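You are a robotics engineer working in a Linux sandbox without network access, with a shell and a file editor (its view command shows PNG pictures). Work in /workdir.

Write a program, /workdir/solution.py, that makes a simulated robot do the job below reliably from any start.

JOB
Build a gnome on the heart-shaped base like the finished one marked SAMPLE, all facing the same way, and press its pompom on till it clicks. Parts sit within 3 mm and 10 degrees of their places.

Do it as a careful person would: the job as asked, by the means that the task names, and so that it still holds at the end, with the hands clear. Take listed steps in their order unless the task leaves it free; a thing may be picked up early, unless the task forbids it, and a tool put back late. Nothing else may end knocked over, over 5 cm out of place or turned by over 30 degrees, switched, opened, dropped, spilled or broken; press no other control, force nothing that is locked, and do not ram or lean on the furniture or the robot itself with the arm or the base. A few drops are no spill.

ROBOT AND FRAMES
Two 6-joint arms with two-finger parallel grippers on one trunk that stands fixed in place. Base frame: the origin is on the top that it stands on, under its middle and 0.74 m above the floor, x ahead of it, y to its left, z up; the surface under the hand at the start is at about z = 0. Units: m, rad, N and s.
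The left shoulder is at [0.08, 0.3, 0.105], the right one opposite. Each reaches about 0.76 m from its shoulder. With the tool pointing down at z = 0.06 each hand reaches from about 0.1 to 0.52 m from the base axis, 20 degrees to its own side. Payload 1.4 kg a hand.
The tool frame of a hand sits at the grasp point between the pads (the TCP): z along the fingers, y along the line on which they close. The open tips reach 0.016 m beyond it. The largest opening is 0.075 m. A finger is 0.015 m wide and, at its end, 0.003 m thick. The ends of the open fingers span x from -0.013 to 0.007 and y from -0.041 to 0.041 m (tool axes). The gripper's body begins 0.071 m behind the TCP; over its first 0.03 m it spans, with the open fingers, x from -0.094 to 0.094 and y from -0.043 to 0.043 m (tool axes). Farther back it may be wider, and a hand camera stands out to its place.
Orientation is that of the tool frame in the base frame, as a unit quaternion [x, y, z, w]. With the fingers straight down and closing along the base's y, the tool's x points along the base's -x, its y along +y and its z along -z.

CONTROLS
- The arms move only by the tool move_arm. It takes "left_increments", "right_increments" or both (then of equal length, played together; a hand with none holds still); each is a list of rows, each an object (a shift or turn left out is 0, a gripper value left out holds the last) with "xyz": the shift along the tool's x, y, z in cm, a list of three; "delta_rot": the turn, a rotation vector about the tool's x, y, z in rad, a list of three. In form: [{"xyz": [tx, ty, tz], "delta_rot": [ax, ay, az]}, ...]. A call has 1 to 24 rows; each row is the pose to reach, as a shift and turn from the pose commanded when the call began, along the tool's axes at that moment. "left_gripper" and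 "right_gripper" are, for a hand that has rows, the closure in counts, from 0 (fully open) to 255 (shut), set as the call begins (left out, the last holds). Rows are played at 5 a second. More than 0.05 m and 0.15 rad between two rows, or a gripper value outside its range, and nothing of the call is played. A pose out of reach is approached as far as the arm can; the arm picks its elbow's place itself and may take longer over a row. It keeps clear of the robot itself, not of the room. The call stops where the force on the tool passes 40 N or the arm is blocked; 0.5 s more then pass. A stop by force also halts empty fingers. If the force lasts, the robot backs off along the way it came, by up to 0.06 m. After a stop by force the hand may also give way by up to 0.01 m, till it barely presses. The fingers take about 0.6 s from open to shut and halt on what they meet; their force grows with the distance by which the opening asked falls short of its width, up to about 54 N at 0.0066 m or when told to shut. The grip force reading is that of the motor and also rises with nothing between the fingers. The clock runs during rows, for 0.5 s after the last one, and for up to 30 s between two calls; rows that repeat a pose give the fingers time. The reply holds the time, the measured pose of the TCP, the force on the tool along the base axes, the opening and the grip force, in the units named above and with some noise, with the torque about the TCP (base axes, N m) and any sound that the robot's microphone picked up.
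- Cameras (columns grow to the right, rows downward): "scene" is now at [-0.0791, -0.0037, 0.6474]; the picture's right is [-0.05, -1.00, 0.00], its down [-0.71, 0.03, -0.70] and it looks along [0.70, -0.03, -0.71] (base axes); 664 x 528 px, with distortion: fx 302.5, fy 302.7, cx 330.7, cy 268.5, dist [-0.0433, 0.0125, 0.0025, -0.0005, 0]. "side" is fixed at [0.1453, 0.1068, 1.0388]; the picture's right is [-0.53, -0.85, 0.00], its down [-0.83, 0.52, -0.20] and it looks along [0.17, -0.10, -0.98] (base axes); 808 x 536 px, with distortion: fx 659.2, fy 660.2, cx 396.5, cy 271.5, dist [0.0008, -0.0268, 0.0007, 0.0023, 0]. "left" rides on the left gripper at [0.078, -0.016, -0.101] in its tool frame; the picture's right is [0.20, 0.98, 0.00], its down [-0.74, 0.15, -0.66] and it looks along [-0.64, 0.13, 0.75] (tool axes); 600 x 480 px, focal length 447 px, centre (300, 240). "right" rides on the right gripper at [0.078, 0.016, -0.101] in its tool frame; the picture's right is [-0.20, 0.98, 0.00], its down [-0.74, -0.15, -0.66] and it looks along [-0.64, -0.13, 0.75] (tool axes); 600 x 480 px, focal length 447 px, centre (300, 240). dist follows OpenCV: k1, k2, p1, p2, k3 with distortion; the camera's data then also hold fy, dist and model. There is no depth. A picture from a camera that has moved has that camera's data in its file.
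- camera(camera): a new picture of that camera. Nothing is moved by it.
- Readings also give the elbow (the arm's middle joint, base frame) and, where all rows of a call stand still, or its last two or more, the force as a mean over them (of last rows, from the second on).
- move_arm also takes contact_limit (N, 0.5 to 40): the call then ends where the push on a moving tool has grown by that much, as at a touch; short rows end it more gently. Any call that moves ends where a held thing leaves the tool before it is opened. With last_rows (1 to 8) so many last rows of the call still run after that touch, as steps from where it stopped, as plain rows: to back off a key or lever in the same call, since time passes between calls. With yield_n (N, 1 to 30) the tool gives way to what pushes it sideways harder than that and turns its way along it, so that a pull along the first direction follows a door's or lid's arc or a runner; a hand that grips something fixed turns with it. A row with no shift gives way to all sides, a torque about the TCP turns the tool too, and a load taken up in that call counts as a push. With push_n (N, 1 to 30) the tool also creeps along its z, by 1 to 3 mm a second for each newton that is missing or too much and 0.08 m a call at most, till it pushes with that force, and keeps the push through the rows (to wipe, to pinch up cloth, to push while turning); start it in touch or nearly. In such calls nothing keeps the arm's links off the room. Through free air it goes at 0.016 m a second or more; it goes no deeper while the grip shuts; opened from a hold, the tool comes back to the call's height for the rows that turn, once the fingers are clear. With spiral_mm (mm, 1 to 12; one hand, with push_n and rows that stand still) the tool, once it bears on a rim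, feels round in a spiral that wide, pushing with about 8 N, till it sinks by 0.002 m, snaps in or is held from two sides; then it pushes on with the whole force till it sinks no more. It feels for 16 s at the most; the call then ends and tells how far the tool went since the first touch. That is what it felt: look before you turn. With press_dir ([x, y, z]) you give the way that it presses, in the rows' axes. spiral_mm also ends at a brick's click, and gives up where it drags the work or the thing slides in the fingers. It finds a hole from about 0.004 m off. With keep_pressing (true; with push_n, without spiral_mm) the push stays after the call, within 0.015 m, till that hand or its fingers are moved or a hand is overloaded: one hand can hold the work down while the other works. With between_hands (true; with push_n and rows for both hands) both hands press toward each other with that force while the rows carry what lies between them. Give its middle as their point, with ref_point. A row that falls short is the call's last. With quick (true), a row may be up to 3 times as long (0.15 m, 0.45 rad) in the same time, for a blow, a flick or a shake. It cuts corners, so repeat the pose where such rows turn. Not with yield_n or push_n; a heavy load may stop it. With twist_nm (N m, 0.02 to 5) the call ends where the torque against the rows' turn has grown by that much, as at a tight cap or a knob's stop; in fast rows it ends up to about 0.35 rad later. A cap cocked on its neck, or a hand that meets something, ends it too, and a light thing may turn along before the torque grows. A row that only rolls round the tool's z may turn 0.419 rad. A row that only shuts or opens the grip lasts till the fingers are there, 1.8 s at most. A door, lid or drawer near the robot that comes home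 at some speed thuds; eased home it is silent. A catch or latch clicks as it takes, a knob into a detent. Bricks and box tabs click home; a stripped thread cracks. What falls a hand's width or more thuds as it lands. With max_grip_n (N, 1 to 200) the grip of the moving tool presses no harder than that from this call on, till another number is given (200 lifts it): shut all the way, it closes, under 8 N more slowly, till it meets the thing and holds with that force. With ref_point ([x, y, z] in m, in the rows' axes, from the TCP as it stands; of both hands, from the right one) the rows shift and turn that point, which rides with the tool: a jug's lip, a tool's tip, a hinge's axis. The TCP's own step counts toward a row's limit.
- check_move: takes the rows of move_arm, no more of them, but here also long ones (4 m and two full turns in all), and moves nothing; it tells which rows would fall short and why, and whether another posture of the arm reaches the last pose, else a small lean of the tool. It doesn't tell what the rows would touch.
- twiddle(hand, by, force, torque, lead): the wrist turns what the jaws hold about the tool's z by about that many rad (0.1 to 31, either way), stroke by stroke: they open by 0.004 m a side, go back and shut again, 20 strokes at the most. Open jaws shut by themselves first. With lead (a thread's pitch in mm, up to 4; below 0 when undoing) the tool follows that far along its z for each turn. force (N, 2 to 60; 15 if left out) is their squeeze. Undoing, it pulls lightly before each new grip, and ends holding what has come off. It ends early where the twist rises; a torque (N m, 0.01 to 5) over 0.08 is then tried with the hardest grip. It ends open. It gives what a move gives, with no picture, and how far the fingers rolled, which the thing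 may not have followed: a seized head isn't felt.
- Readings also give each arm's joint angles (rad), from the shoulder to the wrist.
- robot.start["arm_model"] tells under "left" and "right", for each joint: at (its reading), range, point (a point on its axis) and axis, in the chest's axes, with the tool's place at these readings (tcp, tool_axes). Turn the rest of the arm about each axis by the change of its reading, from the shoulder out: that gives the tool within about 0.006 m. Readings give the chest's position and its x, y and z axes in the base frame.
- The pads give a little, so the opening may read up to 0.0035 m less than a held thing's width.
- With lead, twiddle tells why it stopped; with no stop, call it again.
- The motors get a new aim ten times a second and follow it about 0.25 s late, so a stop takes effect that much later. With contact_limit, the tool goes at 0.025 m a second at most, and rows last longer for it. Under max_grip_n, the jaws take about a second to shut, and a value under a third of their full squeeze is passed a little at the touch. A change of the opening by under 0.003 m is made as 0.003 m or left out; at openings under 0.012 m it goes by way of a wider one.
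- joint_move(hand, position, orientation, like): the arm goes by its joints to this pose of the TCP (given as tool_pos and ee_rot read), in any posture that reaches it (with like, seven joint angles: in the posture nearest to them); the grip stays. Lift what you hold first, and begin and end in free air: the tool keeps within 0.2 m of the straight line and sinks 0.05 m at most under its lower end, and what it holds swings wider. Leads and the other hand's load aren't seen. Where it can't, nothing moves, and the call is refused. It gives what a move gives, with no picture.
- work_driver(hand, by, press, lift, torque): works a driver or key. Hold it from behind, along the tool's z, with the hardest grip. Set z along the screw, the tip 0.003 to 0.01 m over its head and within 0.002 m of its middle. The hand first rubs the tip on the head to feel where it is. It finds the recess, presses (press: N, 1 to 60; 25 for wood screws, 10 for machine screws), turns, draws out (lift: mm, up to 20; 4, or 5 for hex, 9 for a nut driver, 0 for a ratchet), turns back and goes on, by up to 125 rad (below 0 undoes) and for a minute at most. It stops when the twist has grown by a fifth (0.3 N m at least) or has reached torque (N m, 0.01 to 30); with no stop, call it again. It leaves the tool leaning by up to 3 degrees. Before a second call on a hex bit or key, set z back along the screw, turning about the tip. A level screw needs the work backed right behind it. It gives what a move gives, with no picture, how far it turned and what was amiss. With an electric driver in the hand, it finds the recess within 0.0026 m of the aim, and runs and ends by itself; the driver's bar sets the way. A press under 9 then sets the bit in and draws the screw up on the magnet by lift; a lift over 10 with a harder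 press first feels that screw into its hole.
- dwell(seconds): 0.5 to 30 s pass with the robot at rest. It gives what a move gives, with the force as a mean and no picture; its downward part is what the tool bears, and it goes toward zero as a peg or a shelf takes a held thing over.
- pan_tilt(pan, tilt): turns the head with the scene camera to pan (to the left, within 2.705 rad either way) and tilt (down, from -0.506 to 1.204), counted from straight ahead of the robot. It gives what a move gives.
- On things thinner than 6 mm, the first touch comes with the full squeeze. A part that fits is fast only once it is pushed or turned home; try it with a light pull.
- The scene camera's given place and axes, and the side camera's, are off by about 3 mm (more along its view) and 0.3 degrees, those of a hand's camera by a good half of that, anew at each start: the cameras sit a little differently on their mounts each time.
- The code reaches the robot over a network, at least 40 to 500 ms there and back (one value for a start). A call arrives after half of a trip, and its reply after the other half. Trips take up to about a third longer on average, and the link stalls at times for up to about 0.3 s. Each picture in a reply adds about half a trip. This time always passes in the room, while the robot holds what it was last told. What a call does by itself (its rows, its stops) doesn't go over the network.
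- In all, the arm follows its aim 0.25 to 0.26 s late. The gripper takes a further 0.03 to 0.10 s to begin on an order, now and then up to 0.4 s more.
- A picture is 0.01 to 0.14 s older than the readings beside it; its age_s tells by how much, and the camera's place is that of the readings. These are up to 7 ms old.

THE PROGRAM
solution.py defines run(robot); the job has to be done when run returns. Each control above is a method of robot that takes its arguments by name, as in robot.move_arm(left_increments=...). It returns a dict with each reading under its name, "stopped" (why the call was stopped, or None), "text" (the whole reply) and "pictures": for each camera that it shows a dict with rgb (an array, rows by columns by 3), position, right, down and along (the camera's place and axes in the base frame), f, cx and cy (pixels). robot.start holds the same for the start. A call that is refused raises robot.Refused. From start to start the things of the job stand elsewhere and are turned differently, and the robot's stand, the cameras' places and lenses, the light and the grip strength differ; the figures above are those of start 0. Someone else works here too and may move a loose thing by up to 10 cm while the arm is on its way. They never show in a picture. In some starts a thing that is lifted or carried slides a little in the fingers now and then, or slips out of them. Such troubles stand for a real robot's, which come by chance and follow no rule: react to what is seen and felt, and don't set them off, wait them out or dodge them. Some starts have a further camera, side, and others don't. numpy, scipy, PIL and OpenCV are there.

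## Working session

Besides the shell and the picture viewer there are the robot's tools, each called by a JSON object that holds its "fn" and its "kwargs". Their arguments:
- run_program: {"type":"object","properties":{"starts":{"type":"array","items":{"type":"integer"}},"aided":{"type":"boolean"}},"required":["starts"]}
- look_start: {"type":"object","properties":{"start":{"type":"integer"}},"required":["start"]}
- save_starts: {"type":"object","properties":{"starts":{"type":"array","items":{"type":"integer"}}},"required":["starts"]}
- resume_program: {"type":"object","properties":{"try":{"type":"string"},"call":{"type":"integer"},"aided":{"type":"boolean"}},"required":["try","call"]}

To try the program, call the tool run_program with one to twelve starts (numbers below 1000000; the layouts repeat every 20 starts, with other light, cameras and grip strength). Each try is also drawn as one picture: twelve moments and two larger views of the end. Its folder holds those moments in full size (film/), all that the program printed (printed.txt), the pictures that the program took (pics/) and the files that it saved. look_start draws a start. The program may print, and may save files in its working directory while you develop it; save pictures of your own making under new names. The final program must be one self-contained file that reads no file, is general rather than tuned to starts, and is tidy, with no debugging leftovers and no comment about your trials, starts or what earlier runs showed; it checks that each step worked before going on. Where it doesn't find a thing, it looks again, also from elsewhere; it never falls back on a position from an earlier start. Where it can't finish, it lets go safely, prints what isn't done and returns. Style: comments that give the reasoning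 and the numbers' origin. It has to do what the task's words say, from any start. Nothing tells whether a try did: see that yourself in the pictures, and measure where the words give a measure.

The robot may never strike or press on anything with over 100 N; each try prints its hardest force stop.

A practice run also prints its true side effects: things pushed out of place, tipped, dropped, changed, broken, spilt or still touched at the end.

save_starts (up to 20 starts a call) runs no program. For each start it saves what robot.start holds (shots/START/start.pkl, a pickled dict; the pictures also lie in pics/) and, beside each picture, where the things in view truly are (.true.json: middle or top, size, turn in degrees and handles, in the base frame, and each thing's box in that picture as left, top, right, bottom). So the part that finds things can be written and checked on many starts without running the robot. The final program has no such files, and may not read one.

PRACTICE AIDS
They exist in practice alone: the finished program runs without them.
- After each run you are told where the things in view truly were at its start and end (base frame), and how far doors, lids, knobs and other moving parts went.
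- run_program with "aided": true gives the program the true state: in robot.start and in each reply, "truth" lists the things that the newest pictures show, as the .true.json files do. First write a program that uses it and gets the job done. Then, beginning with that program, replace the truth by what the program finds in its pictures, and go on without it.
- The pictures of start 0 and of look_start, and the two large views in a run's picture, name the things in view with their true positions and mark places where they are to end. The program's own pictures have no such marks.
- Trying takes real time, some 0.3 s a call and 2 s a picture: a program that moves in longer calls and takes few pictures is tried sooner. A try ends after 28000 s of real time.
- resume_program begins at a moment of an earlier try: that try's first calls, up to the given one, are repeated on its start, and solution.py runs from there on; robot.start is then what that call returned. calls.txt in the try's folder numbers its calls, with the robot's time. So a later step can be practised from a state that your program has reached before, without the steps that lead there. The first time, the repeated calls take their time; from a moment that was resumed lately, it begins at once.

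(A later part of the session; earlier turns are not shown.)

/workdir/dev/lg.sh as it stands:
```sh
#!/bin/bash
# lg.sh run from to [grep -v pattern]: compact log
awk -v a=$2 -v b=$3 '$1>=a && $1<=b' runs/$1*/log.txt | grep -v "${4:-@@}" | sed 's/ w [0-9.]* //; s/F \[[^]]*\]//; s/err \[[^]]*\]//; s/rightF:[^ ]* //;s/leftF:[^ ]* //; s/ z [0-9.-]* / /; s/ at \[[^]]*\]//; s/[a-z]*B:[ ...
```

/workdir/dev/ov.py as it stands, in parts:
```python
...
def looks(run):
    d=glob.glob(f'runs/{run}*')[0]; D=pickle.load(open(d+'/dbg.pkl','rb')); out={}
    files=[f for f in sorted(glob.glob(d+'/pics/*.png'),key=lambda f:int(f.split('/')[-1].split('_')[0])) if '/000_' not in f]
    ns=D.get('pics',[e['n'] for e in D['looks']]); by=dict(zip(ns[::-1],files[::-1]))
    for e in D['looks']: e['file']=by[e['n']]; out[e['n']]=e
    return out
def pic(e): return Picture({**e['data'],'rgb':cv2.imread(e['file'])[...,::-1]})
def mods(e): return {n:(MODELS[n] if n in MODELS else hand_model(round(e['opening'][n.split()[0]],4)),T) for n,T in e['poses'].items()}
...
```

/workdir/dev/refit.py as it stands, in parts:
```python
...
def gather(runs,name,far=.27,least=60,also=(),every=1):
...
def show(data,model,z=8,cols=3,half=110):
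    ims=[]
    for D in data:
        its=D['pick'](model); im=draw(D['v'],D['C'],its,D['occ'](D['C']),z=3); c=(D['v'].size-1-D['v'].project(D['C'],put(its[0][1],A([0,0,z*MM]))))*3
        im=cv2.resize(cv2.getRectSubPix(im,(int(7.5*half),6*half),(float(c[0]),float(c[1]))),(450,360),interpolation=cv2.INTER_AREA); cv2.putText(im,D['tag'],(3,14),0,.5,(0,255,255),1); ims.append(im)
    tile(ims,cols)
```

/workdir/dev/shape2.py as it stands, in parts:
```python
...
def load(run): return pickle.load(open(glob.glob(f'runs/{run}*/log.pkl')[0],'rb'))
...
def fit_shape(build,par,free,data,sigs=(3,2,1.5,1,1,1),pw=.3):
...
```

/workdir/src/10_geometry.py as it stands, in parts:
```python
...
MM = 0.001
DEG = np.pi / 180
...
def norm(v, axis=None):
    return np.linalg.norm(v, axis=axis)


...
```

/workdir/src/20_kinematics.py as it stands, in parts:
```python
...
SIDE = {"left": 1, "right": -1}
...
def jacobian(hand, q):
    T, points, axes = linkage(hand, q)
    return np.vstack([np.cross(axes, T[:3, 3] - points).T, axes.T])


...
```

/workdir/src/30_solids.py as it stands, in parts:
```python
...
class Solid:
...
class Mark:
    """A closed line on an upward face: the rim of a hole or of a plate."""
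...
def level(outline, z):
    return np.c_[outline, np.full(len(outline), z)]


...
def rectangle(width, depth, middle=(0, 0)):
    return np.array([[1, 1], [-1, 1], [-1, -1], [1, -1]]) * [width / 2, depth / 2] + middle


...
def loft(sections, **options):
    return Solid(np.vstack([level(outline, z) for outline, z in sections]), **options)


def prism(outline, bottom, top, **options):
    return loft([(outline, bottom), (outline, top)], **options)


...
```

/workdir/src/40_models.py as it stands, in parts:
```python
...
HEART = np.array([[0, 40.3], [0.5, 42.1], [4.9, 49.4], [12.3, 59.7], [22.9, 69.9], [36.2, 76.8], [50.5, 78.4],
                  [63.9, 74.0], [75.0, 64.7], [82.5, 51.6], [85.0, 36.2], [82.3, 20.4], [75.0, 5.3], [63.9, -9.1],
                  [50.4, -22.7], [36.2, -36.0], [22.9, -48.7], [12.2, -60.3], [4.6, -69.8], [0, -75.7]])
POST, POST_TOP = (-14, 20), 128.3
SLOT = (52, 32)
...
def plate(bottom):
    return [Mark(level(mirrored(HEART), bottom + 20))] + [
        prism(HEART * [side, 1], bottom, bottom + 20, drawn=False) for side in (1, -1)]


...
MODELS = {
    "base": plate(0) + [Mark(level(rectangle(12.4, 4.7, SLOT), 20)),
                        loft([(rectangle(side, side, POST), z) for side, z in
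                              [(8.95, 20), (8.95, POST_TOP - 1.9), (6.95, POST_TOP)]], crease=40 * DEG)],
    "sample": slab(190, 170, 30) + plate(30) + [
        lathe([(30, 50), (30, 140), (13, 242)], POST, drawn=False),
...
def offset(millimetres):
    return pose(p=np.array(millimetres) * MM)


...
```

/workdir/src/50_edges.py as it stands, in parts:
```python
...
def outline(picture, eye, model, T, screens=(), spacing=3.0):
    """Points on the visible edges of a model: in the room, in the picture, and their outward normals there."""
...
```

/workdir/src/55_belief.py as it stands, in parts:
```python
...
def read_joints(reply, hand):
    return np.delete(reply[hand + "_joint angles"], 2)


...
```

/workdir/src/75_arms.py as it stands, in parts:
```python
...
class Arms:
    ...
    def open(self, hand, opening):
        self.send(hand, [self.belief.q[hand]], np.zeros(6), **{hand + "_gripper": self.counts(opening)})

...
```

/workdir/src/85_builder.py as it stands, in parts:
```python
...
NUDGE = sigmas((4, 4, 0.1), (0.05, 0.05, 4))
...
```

```bash
cd /workdir; cat dev/shape2.py | head -80; cat dev/refit.py dev/r1.py
```

```text
import glob,pickle,json,time
for f in sorted(glob.glob('src/[1-8]*.py')): exec(open(f).read())
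np.set_printoptions(precision=3,suppress=True,linewidth=170)
A=np.array
def load(run): return pickle.load(open(glob.glob(f'runs/{run}*/log.pkl')[0],'rb'))
def truth(r):
    t=r['truth']; t=t['things'] if isinstance(t,dict) else t
    return {o['name']:o for o in t}
def true_pose(o): return standing(o['centre'][0],o['centre'][1],o['foot_top_z'][0],o['yaw']*DEG)
def tooltf(read,h): return pose(Rotation.from_quat(read[h+'_ee_rot']).as_matrix(),read[h+'_tool_pos'])
def tile(ims,cols,out='a',sc=1):
    ims=list(ims)
    while len(ims)%cols: ims.append(ims[0]*0)
    im=np.vstack([np.hstack(ims[i:i+cols]) for i in range(0,len(ims),cols)])
    cv2.imwrite(f'v/{out}.png',cv2.resize(im,None,fx=sc,fy=sc,interpolation=cv2.INTER_AREA))
def draw(v,C,items,others=(),z=2,flip=True):
    im=cv2.resize(v.rgb[...,::-1],None,fx=z,fy=z,interpolation=cv2.INTER_CUBIC)
    for i,(m,T) in enumerate(items):
        W,uv,n,I=outline(v,C,m,T,list(others)+[(a,b,1e-4) for j,(a,b) in enumerate(items) if j!=i])
        if not len(W): continue
        d,w=v.probe(uv,n,1.2)
        for p,ww in zip((uv+.5)*z-.5,w): cv2.circle(im,tuple(np.round(p*8).astype(int)),8,(0,200,0) if ww>.3 else (255,0,255),-1,cv2.LINE_AA,3)
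    return im[::-1,::-1].copy() if flip else im
def snap_cam(D,its,reach):
    v,C=D['v'],D['C']; o=[outline(v,C,m,T,D.get('occ',lambda C:[])(C)) for m,T in its]; uv=np.vstack([a[1] for a in o]); n=np.vstack([a[2] for a in o])
    S=v.slide(uv,n,reach); y,x=np.unravel_index(S.argmax(),S.shape); v._nearness=None
    a,b=[C[:3,:3]@unit(np.r_[(uv.mean(0)+s-v.centre)/v.f,1]) for s in (0,A([x,y])-reach)]
    D['C']=nudged(C,np.r_[0,0,0,np.cross(b,a)]); return A([x,y])-reach,S.max()
def fit_shape(build,par,free,data,sigs=(3,2,1.5,1,1,1),pw=.3):
    p0=dict(par)
    for sg in sigs:
        n=len(free); H=np.eye(n)*pw; g=pw*A([p0[k]-par[k] for k in free],float); back=[]; tot=[]
        I0=build(par); Ip=[build({**par,k:par[k]+.02}) for k in free]
        for D in data:
            v,C=D['v'],D['C']; Js=[];ds=[];ws=[]
            its=D['pick'](I0); itp=[D['pick'](P) for P in Ip]
            for i,(m,T) in enumerate(its):
                ot=D.get('occ',lambda C:[])(C)+[(a,b,1e-4) for j,(a,b) in enumerate(its) if j!=i]
                W,uv,nn,I=outline(v,C,m,T,ot)
                if not len(W): continue
                d,w=v.probe(uv,nn,sg); G=v.slope(C,W,nn); Jc=-np.c_[G,np.cross(W-C[:3,3],G)]
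                def dist(m2,T2):
                    out=np.zeros(len(W)); eye=put(inv(T2),C[:3,3])
                    for k in set(I):
                        if m2[k].points.shape==m[k].points.shape and np.array_equal(m2[k].points,m[k].points) and np.array_equal(T,T2): continue
                        a,b=m2[k].edges(eye); sel=I==k
                        if not len(a): continue
                        a=v.project(C,put(T2,a)); b=v.project(C,put(T2,b)); ab=b-a; p=uv[sel][:,None]
                        t=np.clip(((p-a)*ab).sum(2)/((ab*ab).sum(1)+1e-12),0,1); q=a+t[...,None]*ab-p
                        j=(q*q).sum(2).argmin(1); out[sel]=(q[np.arange(len(j)),j]*nn[sel]).sum(1)
                    return out
                Jp=np.stack([np.clip(dist(*P[i])/.02,-12,12) for P in itp],1) if n else np.zeros((len(W),0))
                Js.append(np.c_[Jp,Jc]); ds.append(d); ws.append(w)
            J=np.vstack(Js);d=np.concatenate(ds);w=np.concatenate(ws); tot.append((w.mean(),np.sqrt((w*d*d).sum()/w.sum()))); D['q']=w.mean()
            w=w/max(1,sg*.7)**2; prior=D['prior']
            M=J.T@(J*w[:,None]); r=J.T@(w*d); P=np.diag([1/prior[0]**2]*3+[1/prior[1]**2]*3)
            Ci=np.linalg.inv(M[n:,n:]+P); rc=r[n:]-P@twist_to(C,D['C0'])
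            H+=M[:n,:n]-M[:n,n:]@Ci@M[n:,:n]; g+=r[:n]-M[:n,n:]@Ci@rc; back.append((Ci,rc,M[n:,:n]))
        dp=np.linalg.solve(H,g) if n else np.zeros(0)
        for k,x in zip(free,dp): par[k]+=x
        for D,(Ci,rc,B) in zip(data,back): D['C']=nudged(D['C'],Ci@(rc-B@dp))
    print(np.mean(tot,0),{k:round(float(par[k]),2) for k in free})
    if n: print('weak',{k:s for k,s in zip(free,np.round(np.sqrt(np.diag(np.linalg.inv(H))),2).tolist()) if s>.25})
    return par
def read_pose(r,h): return tooltf(r,h)
NOOV=1
exec(open('dev/ov.py').read())
def gather(runs,name,far=.27,least=60,also=(),every=1):
    data=[]
    for r in runs:
        for n,e in looks(r).items():
            if e['cam']=='scene' or name not in e['poses']: continue
            T=e['poses'][name]; C=e['eye']
            if norm(T[:3,3]-C[:3,3])>far: continue
            v=pic(e); M=mods(e); sc=[(m,t,(1.5 if 'fingers' in k else .3)*MM) for k,(m,t) in M.items() if k!=name and k not in also]
            if len(outline(v,C,MODELS[name],T,sc)[0])<least: continue
            data.append(dict(v=v,C=C,C0=C,prior=(.002,.01),pick=lambda I,T=T,M=M:[(I,T)]+[M[a] for a in also],occ=lambda C,sc=sc:sc,tag=f'{r}:{n}'))
    return data[::every]
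def show(data,model,z=8,cols=3,half=110):
    ims=[]
    for D in data:
        its=D['pick'](model); im=draw(D['v'],D['C'],its,D['occ'](D['C']),z=3); c=(D['v'].size-1-D['v'].project(D['C'],put(its[0][1],A([0,0,z*MM]))))*3
        im=cv2.resize(cv2.getRectSubPix(im,(int(7.5*half),6*half),(float(c[0]),float(c[1]))),(450,360),interpolation=cv2.INTER_AREA); cv2.putText(im,D['tag'],(3,14),0,.5,(0,255,255),1); ims.append(im)
    tile(ims,cols)
exec(open('dev/refit.py').read())
data=[D for D in gather(['012','013','017','018_start2','019_start2','019_start3'],'shoes') if D['tag'] not in('017:56','017:58')]; print(len(data))
def build(p):
    def toe(side):
        sole=circle(1,corners=24)*[p['a'],p['b']]@rot_z(side*p['ang']*DEG)[:2,:2].T
        return loft([(sole*s/10+[side*p['x'],p['y']],z) for s,z in [(p['s0'],0),(10,p['z1']),(p['s2'],p['z2']),(p['s3'],p['z3']),(.5,p['z5'])]],crease=90*DEG)
    return [lathe([(p['r0'],0),(p['r1'],p['zr']),(p['r3'],p['zr3']),(p['r2'],16)],crease=50*DEG),square_hole(16),toe(1),toe(-1)]
par=dict(a=12.47,b=19.46,ang=9.84,x=15.46,y=-27.0,s0=8.07,z1=2.93,s2=9.65,z2=9,s3=5.5,z3=14,z5=15.9,r0=20.1,r1=21.2,zr=3,r3=21.1,zr3=9,r2=20.1)
par=fit_shape(build,par,list(par),data,sigs=(2,2,1.5,1,1,1))
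data=gather(['012','017','018_start1','018_start2','019_start3'],'body'); print(len(data))
def build(p): return [lathe([(p['r0'],0),(p['r1'],p['z1']),(p['r2'],p['z2']),(p['r3'],p['z3']),(p['r4'],p['z4']),(p['r5'],p['z5'])],crease=50*DEG),square_hole(p['z5'])]
par=dict(r0=25,r1=27.3,z1=4,r2=27.9,z2=11,r3=27.5,z3=20,r4=25.75,z4=32,r5=22,z5=55)
par=fit_shape(build,par,['r0','r1','z1','r2','r3','r4','r5'],data,sigs=(3,3,2,2,1.5,1,1,1))
print([round(float(D['q']),2) for D in data]); show(data[0::len(data)//6][:6],build(par),z=27,half=85)
```

```bash
cd /workdir; python3 dev/ov.py 023 3 0.75 287 288 299 287:stake:5:50 288:stake:5:50 299:stake:5:50
```

```text
(no output)
```

View /workdir/v/a.png

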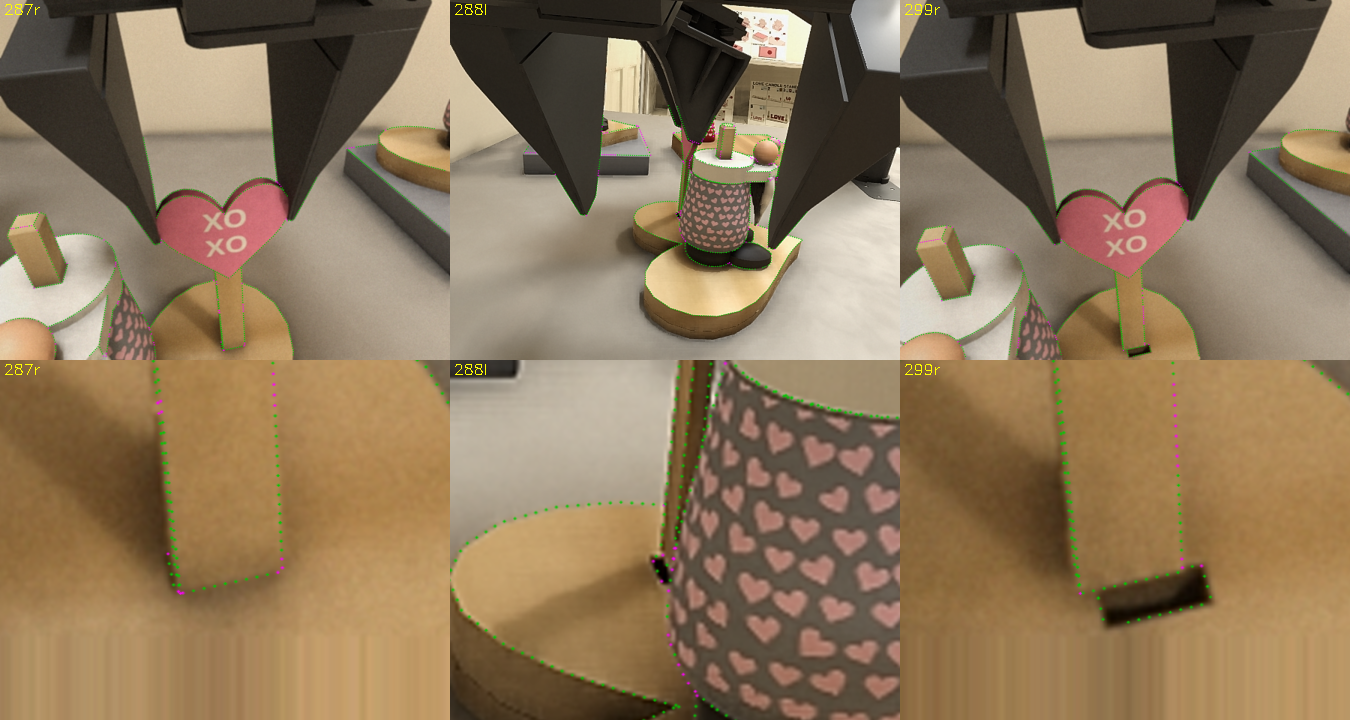

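```bash
cd /workdir
cat > dev/a5.py <<'E'
exec(open('dev/refit.py').read())
data=[]
for r in ['023','021','020','019_start2','018_start1','017']:
    for n,e in looks(r).items():
        if e['cam']=='scene' or n>14: continue
        T=e['poses']['sample']; C=e['eye']; v=pic(e)
        if norm(T[:3,3]-C[:3,3])>.36 or len(outline(v,C,MODELS['sample'],T,[])[0])<150: continue
        data.append(dict(v=v,C=C,C0=C,prior=(.002,.01),pick=lambda I,T=T:[(m,T@t) for m,t in I],occ=lambda C:[],tag=f'{r}:{n}'))
print(len(data))
def build(p):
    return [(MODELS['base'][:3],offset((0,0,30))),(MODELS['stake'],offset((*SLOT,30+p['stake']))),(MODELS['hat'],offset((*POST,30+p['hat']))),(MODELS['pompom'],offset((*POST,30+p['pom']))),
      (MODELS['shoes'],offset((*POST,50))),(MODELS['body'],offset((*POST,66))),(MODELS['beard'],offset((*POST,121))),(MODELS['nose'],offset((POST[0],POST[1]-33.5,121+p['nose'])))]
par=dict(stake=5,hat=103,pom=188,nose=1.3)
par=fit_shape(build,par,list(par),data,sigs=(4,3,3,2,2,1.5,1,1,1))
show(data[:6],build(par),z=90,half=150)
E
python3 dev/a5.py
```

```text
4
[0.643 0.554] {'stake': 7.23, 'hat': 103.53, 'pom': 188.0, 'nose': 1.31}
weak {'pom': 1.83}
```

View /workdir/v/a.png

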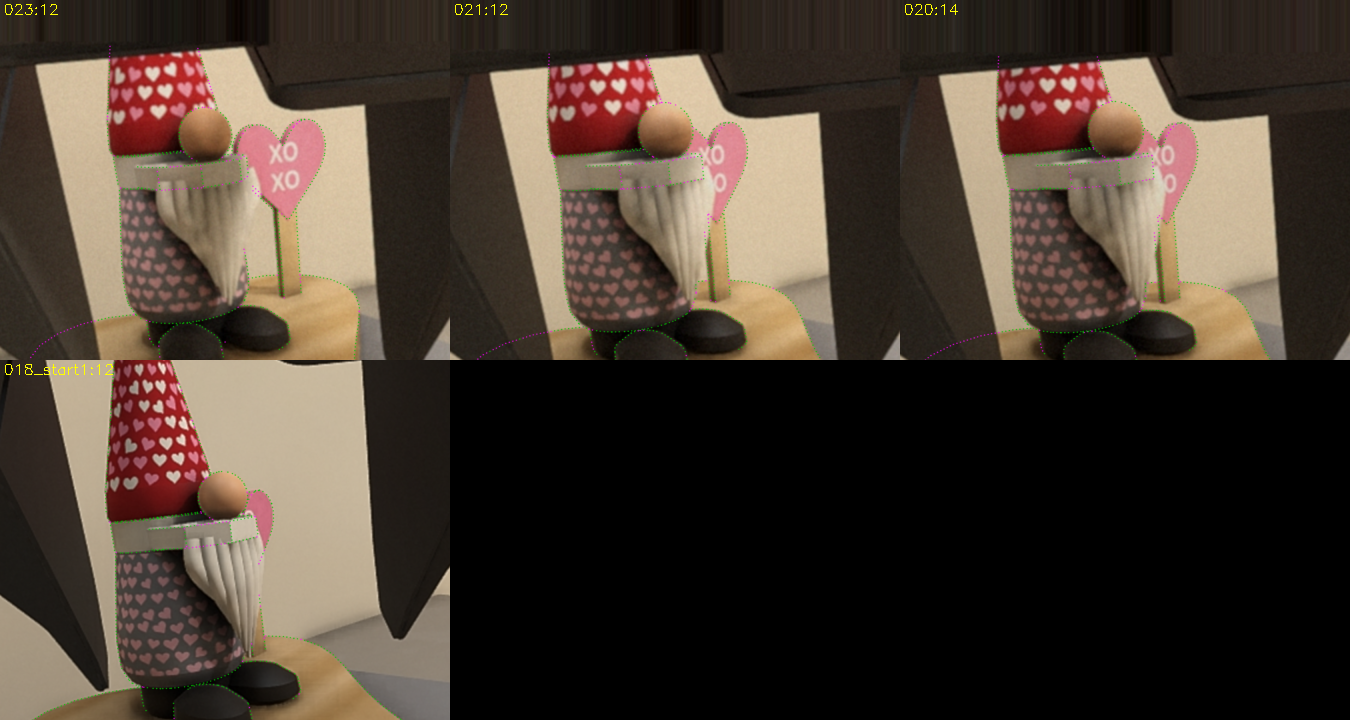

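```bash
cd /workdir; cat > dev/a6.py <<'E'
exec(open('dev/refit.py').read())
L=looks('023'); 
def sel(ns,name):
    out=[]
    for n in ns:
        e=L[n]; T=e['poses'][name]; C=e['eye']; v=pic(e); M=mods(e); sc=[(m,t,(1.5 if 'fingers' in k else .3)*MM) for k,(m,t) in M.items() if k!=name]
        out.append(dict(v=v,C=C,C0=C,prior=(.002,.01),pick=lambda I,T=T:[(I,T)],occ=lambda C,sc=sc:sc,tag=str(n)))
    return out
data=sel([258,260,262,264,268,272,273,275,299],'stake')
def build(p):
    return [Solid([[s*x*p['sx']/100,y,p['z']+z*p['sz']/100] for x,z in HEART for y in (-p['t'],p['t'])],crease=50*DEG) for s in (1,-1)]+[prism(rectangle(p['w'],p['d']),0,66)]
par=dict(sx=31.9,sz=31,z=77.6,t=2.4,w=11.7,d=3.5)
par=fit_shape(build,par,list(par),data,sigs=(2,1.5,1,1,1))
show(data[:1]+data[4:],build(par),z=55,half=100)
data=[D for D in gather(['023','021','018_start1','018_start2','017'],'base',far=.24,least=120) if not 273<int(D['tag'].split(':')[1])<800]; print(len(data))
def build(p): return plate(0)+[Mark(level(rectangle(p['w'],p['d'],(p['x'],p['y'])),20)),loft([(rectangle(s,s,(p['px'],p['py'])),z) for s,z in [(8.95,20),(8.95,p['top']-1.9),(6.95,p['top'])]],crease=40*DEG)]
par=dict(w=12.4,d=4.7,x=52,y=32,px=-14,py=20,top=128.3)
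par=fit_shape(build,par,list(par),data[::2],sigs=(1.5,1,1,1))
E
python3 dev/a6.py
```

```text
[0.789 0.393] {'sx': 32.04, 'sz': 31.53, 'z': 77.3, 't': 2.14, 'w': 12.16, 'd': 4.03}
weak {'z': 0.29}
39
[0.818 0.275] {'w': 12.59, 'd': 4.96, 'x': 52.06, 'y': 32.02, 'px': -13.9, 'py': 20.19, 'top': 128.32}
weak {}
```

View /workdir/v/a.png

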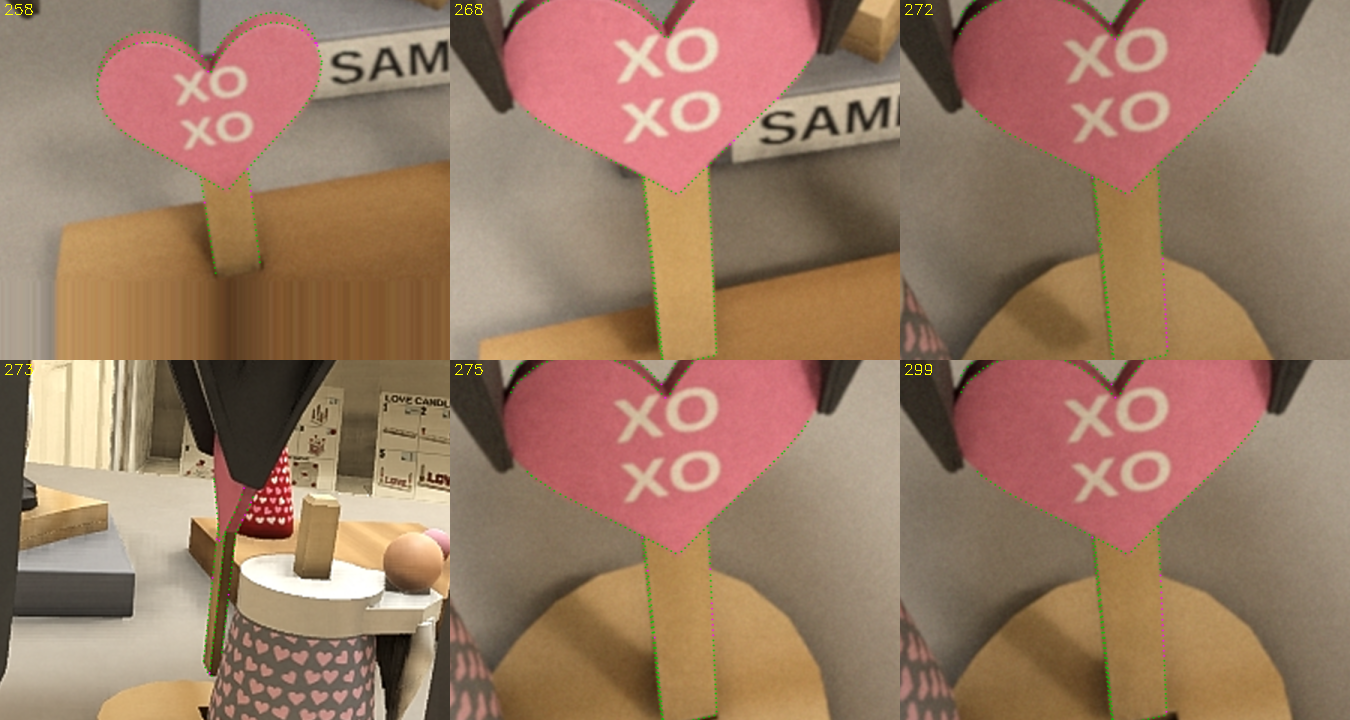

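```bash
cd /workdir; python3 dev/ov.py 023 3 0.6 273:stake:2:16r 268:stake:4:22r 272:stake:2:22r 300:stake:2:16r 311:stake:0:22r 275:stake:0:22r
```

```text
(no output)
```

View /workdir/v/a.png

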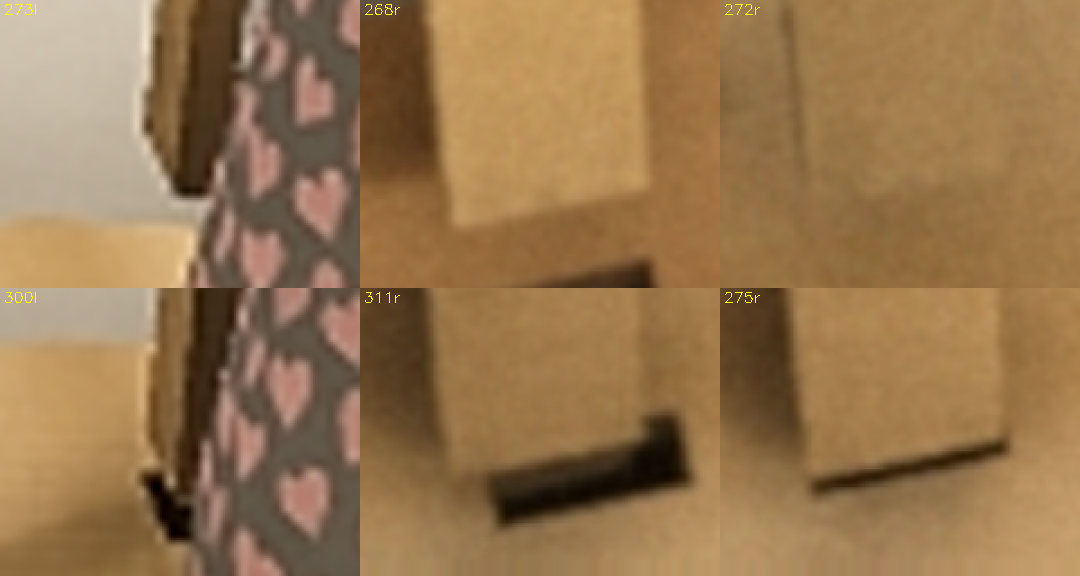

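```bash
cd /workdir; bash dev/lg.sh 023 163 234 | grep -v "move r [.+-][.+-]*[-+][.+-]* .*entry+[2-9]" | sed 's/\(shoes\|body\|base\|hat\):[^ ]* //g'; python3 dev/ov.py 023 3 0.6 170:nose:2:25r 171:nose:2:25r 168:nose:2:25r 167:nose:2:25r 163:nose:2:25r 161:nose:2:25r 2>&1 | tail -1
```

```text
163 277 look l nose:.85/109/4 
163 277 == CKPT insert nose
164 280 move l 10 [nose xy [-0.6 -1.3] (entry+18.0) rot [-0.3 0.0 29.7]]
165 287 move r 24 [nose xy [-0.6 -1.3] (entry+18.0) rot [-0.3 0.0 29.7]]
166 288 move r 4 [nose xy [-0.6 -1.3] (entry+18.0) rot [-0.3 0.0 29.7]]
167 288 look l beard:.67/190/13 nose:.80/104/1 [nose xy [0.3 -1.9] (entry+17.3) rot [0.2 -0.3 29.6]]
168 288 look r beard:.59/179/2 nose:.74/62/2 [nose xy [0.1 -2.5] (entry+17.6) rot [-0.1 -0.0 29.5]]
169 291 move l 3 [nose xy [0.6 1.1] (entry+10.5) rot [0.5 -0.3 30.0]]
170 291 look l beard:.64/172/3 nose:.84/108/1 [nose xy [0.6 1.3] (entry+11.0) rot [0.9 -0.3 29.9]]
171 291 look r beard:.55/178/2 nose:.77/60/1 [nose xy [0.6 1.3] (entry+11.0) rot [0.8 -0.2 29.8]]
172 295 move l ..+-.+ [nose xy [0.5 0.2] (entry+4.3) rot [0.4 -0.3 30.3]]
173 296 move l .+.+.. [nose xy [-1.1 -0.8] (entry+1.3) rot [0.1 0.3 30.4]]
174 297 move l .-.-.. [nose xy [0.2 0.6] (entry+2.5) rot [0.4 -0.1 30.4]]
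175 298 move l ...+.+ [nose xy [-0.9 -0.8] (entry+2.0) rot [0.1 0.2 30.7]]
176 299 move l ...-.. [nose xy [-0.5 -0.5] (entry+2.1) rot [0.1 0.0 30.8]]
177 301 move l ...-.. [nose xy [-0.3 -0.3] (entry+2.4) rot [0.1 -0.0 30.8]]
178 302 move l ...-.. [nose xy [0.7 0.6] (entry+2.8) rot [0.2 -0.3 30.9]]
179 303 move l ...+.- [nose xy [-1.1 -1.0] (entry+2.1) rot [0.0 0.2 30.8]]
180 304 move l ...-.. [nose xy [1.2 1.5] (entry+3.1) rot [0.4 -0.5 30.8]]
181 306 move l ...+.. [nose xy [0.5 0.7] (entry+2.8) rot [0.3 -0.3 30.8]]
182 306 look l beard:.69/147/3 nose:.75/106/0 [nose xy [0.7 0.5] (entry+2.2) rot [0.4 -0.3 30.7]]
183 306 look r beard:.54/172/2 nose:.81/55/0 [nose xy [0.2 -0.5] (entry+2.0) rot [0.4 -0.5 32.0]]
184 309 move l ..-.-- [nose xy [0.0 -0.1] (entry+3.2) rot [0.8 -0.2 30.6]]
185 309 look l beard:.67/150/26 nose:.77/101/19 [nose xy [0.8 0.7] (entry+3.6) rot [0.8 -1.2 31.1]]
186 309 look r beard:.55/175/3 nose:.70/59/1 [nose xy [0.8 0.7] (entry+3.5) rot [0.6 -1.0 31.4]]
187 312 move l ...+-- [nose xy [-1.6 -1.6] (entry+2.5) rot [0.4 -0.2 30.4]]
188 314 move l ...-.. [nose xy [0.4 0.7] (entry+3.4) rot [0.8 -0.8 30.4]]
189 315 move l ...+.. [nose xy [-0.2 0.1] (entry+3.2) rot [0.7 -0.6 30.4]]
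190 315 look l beard:.71/149/1 nose:.76/102/2 [nose xy [-0.1 0.3] (entry+3.3) rot [0.6 -0.8 30.2]]
191 315 look r beard:.55/174/8 nose:.58/60/1 [nose xy [-0.1 0.2] (entry+3.4) rot [0.4 -0.7 29.2]]
192 318 move l .+.... [nose xy [-0.2 0.2] (entry-1.7) rot [0.0 -0.1 29.2]]
193 318 look l beard:.65/137/1 nose:.87/88/0 [nose xy [-0.1 0.3] (entry-1.6) rot [0.2 0.0 29.0]]
194 318 look r beard:.56/169/7 nose:.53/48/0 [nose xy [-0.1 0.2] (entry-1.6) rot [0.0 0.1 28.3]]
195 320 move l .-.... [nose xy [-0.0 0.1] (entry+3.1) rot [0.5 -0.5 28.4]]
196 322 move l ....++ [nose xy [0.1 0.1] (entry+3.1) rot [0.4 -0.6 28.9]]
197 322 look l beard:.66/146/3 nose:.78/102/0 [nose xy [-0.1 -0.1] (entry+2.4) rot [0.4 -0.5 28.9]]
198 322 look r beard:.54/173/6 nose:.63/57/2 [nose xy [-0.1 -0.1] (entry+2.5) rot [0.3 -0.4 27.9]]
199 325 move l ....++ [nose xy [0.8 -0.5] (entry+1.8) rot [-0.1 -0.7 29.0]]
200 326 move l .-..+. [nose xy [0.5 -0.3] (entry+2.5) rot [0.0 -0.8 29.1]]
201 327 move l ....+. [nose xy [-0.5 0.6] (entry+2.6) rot [0.3 -0.7 29.3]]
202 328 move l ....-. [nose xy [-0.4 0.5] (entry+2.6) rot [0.3 -0.7 29.3]]
203 330 move l .....+ [nose xy [0.1 0.3] (entry+2.7) rot [0.2 -0.9 29.9]]
204 330 look l beard:.66/145/1 nose:.73/102/0 [nose xy [0.2 0.5] (entry+2.9) rot [0.2 -0.9 30.0]]
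205 330 look r beard:.51/173/7 nose:.73/59/0 [nose xy [-1.1 1.2] (entry+3.2) rot [-1.7 -1.3 29.6]]
206 333 move l +...+. [nose xy [-0.6 -0.0] (entry+3.6) rot [-0.1 -0.2 29.3]]
207 335 move l ....++ [nose xy [0.1 -0.3] (entry+3.6) rot [-0.3 -0.6 30.6]]
208 335 look l beard:.68/150/5 nose:.75/101/11 [nose xy [1.9 -0.6] (entry+3.6) rot [1.2 -0.1 27.9]]
209 335 look r beard:.49/172/6 nose:.71/55/0 [nose xy [0.6 0.1] (entry+3.8) rot [-0.4 -1.3 27.4]]
210 338 move l +.+.++ [nose xy [-0.1 -0.7] (entry+2.4) rot [0.5 -0.9 29.7]]
211 340 move l ...-.- [nose xy [1.2 1.0] (entry+3.0) rot [0.9 -1.2 29.3]]
212 341 move l ...+.. [nose xy [-0.2 -0.3] (entry+2.5) rot [0.7 -0.9 29.4]]
213 342 move l ....++ [nose xy [-0.8 0.5] (entry+2.6) rot [0.9 -1.0 30.3]]
214 344 move l ....-. [nose xy [-0.4 0.1] (entry+3.2) rot [0.8 -1.2 30.5]]
215 344 look l beard:.65/144/1 nose:.75/101/7 [nose xy [0.9 -0.0] (entry+2.9) rot [1.9 -0.7 28.2]]
216 344 look r beard:.58/177/1 nose:.73/51/0 [nose xy [1.3 -0.9] (entry+2.8) rot [0.2 -1.5 24.5]]
217 349 move l ++-+++ [nose xy [1.1 -0.2] (entry+6.5) rot [0.6 -0.9 29.9]]
218 350 move l .+.++. [nose xy [0.4 -1.0] (entry+4.4) rot [0.4 -0.5 29.9]]
219 352 move l .+..++ [nose xy [-0.1 -0.2] (entry+4.6) rot [0.6 -0.6 30.8]]
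220 353 move l .+.... [nose xy [-0.8 -0.9] (entry-0.1) rot [0.1 0.1 30.8]]
221 354 move l .-.-.. [nose xy [0.4 0.1] (entry+1.0) rot [0.4 -0.3 30.8]]
222 355 move l .-...- [nose xy [-0.4 -0.2] (entry+0.8) rot [0.4 -0.0 30.5]]
223 357 move l .-.-.. [nose xy [0.1 0.0] (entry+3.2) rot [0.6 -0.5 30.6]]
224 357 look l beard:.65/151/11 nose:.78/98/13 [nose xy [-0.1 1.6] (entry+3.4) rot [2.8 1.0 28.7]]
225 357 look r beard:.57/172/1 nose:.70/58/3 [nose xy [-0.2 1.5] (entry+3.4) rot [2.2 1.3 29.8]]
226 359 move l .+.... [nose xy [-0.6 0.9] (entry-3.4) rot [1.7 2.3 29.8]]
227 359 look l beard:.63/135/5 nose:.90/79/1 [nose xy [-0.2 1.0] (entry-3.3) rot [1.9 2.4 29.5]]
228 359 look r beard:.56/161/4 nose:.50/40/0 [nose xy [-1.5 0.8] (entry-3.0) rot [-0.4 3.7 29.0]]
229 362 move l 3 [nose xy [-0.9 -0.4] (entry-7.3) rot [0.3 -0.3 30.2]]
230 362 look l beard:.58/120/1 nose:.89/68/3 [nose xy [0.7 -0.7] (entry-7.6) rot [-1.0 -1.3 29.3]]
231 362 look r beard:.57/149/2 nose:.47/25/0 [nose xy [0.7 -0.9] (entry-7.6) rot [-1.3 -1.1 28.6]]
232 365 move l ...... 
233 367 move l 5 
234 367 look l beard:.73/180/2 nose:.83/125/5 
KeyError: 161
```

```bash
cd /workdir; python3 dev/ov.py 023 3 0.75 190:nose:0:70 191:nose:0:70 193:nose:0:70 190:nose:0:70r 191:nose:0:70r 193:nose:0:70r 2>&1 | tail -1
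```

```text
(no output)
```

View /workdir/v/a.png

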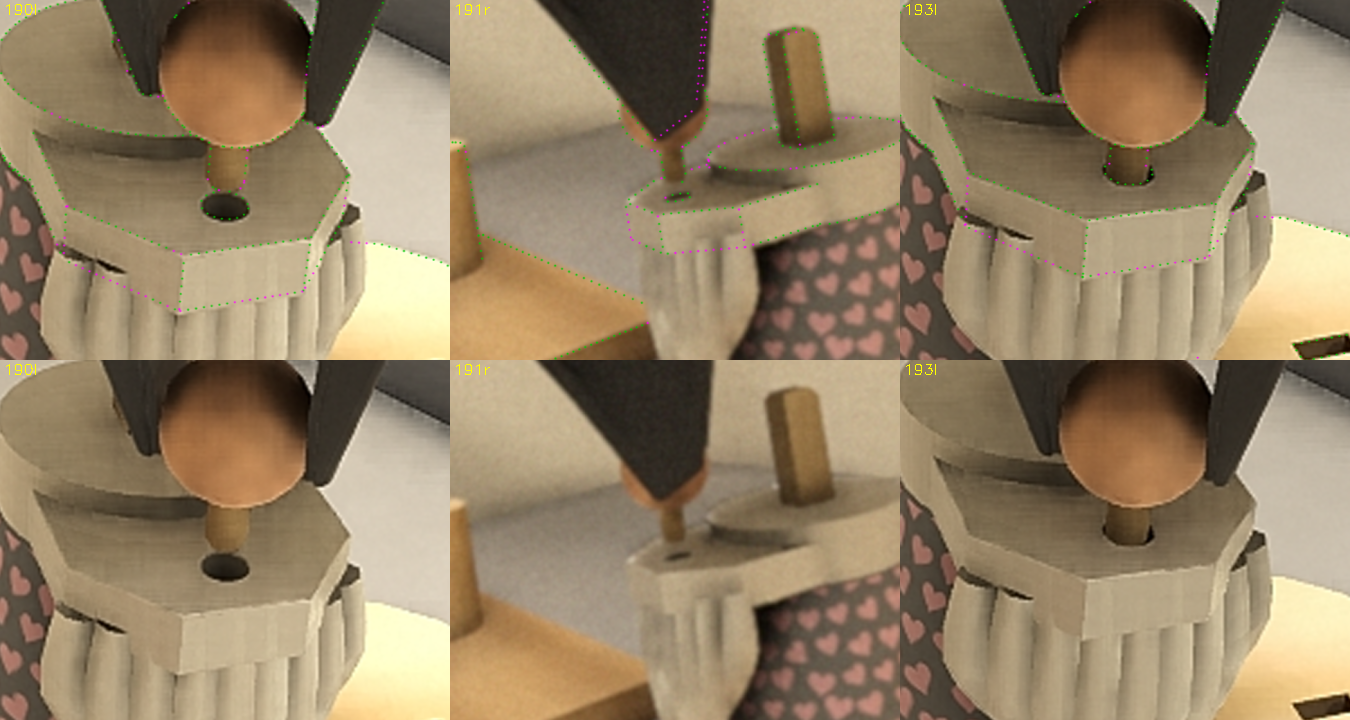

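```bash
cd /workdir; cat > dev/a7.py <<'E'
exec(open('dev/shape2.py').read())
D=pickle.load(open('runs/023_start3/dbg.pkl','rb'))
for h in SIDE:
    X=[];Y=[];N=[]
    for n,a,r in D['moves']:
        if h+'_increments' in a and r.get('way') is not None:
            q=read_joints(r,h); cmd=r['goal']+r['lag'][:,0]+r['way']*r['lag'][:,1]
            X.append(cmd-q); Y.append(-jacobian(h,q).T@np.r_[r[h+'_wrist_force'],r[h+'_ft_torque']]); N.append(n)
    X,Y=np.diff(X,axis=0),np.diff(Y,axis=0); ok=np.diff(N)==1; X,Y=X[ok],Y[ok]
    print(h,len(X),(X*Y).sum(0)/(X*X).sum(0),(Y*Y).sum(0)/(X*Y).sum(0))
prev=None
for n,a,r in D['moves']:
    if n>850 and 'right_increments' in a or n>850: 
        h='left' if 'left_increments' in a else 'right'; q=read_joints(r,h)
        print(n,h[0],np.round((r['goal']-q)*1000),np.round(-jacobian(h,q).T@np.r_[r[h+'_wrist_force'],r[h+'_ft_torque']],2),r[h+'_wrist_force'],r.get('heard'))
E
python3 dev/a7.py
```

```text
left 0 nan nan
right 0 nan nan/workdir/dev/a7.py:10: RuntimeWarning: invalid value encountered in scalar divide
  print(h,len(X),(X*Y).sum(0)/(X*X).sum(0),(Y*Y).sum(0)/(X*Y).sum(0))
Traceback (most recent call last):
  File "/workdir/dev/a7.py", line 15, in <module>
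    print(n,h[0],np.round((r['goal']-q)*1000),np.round(-jacobian(h,q).T@np.r_[r[h+'_wrist_force'],r[h+'_ft_torque']],2),r[h+'_wrist_force'],r.get('heard'))
                           ~^^^^^^^^
KeyError: 'goal'
```

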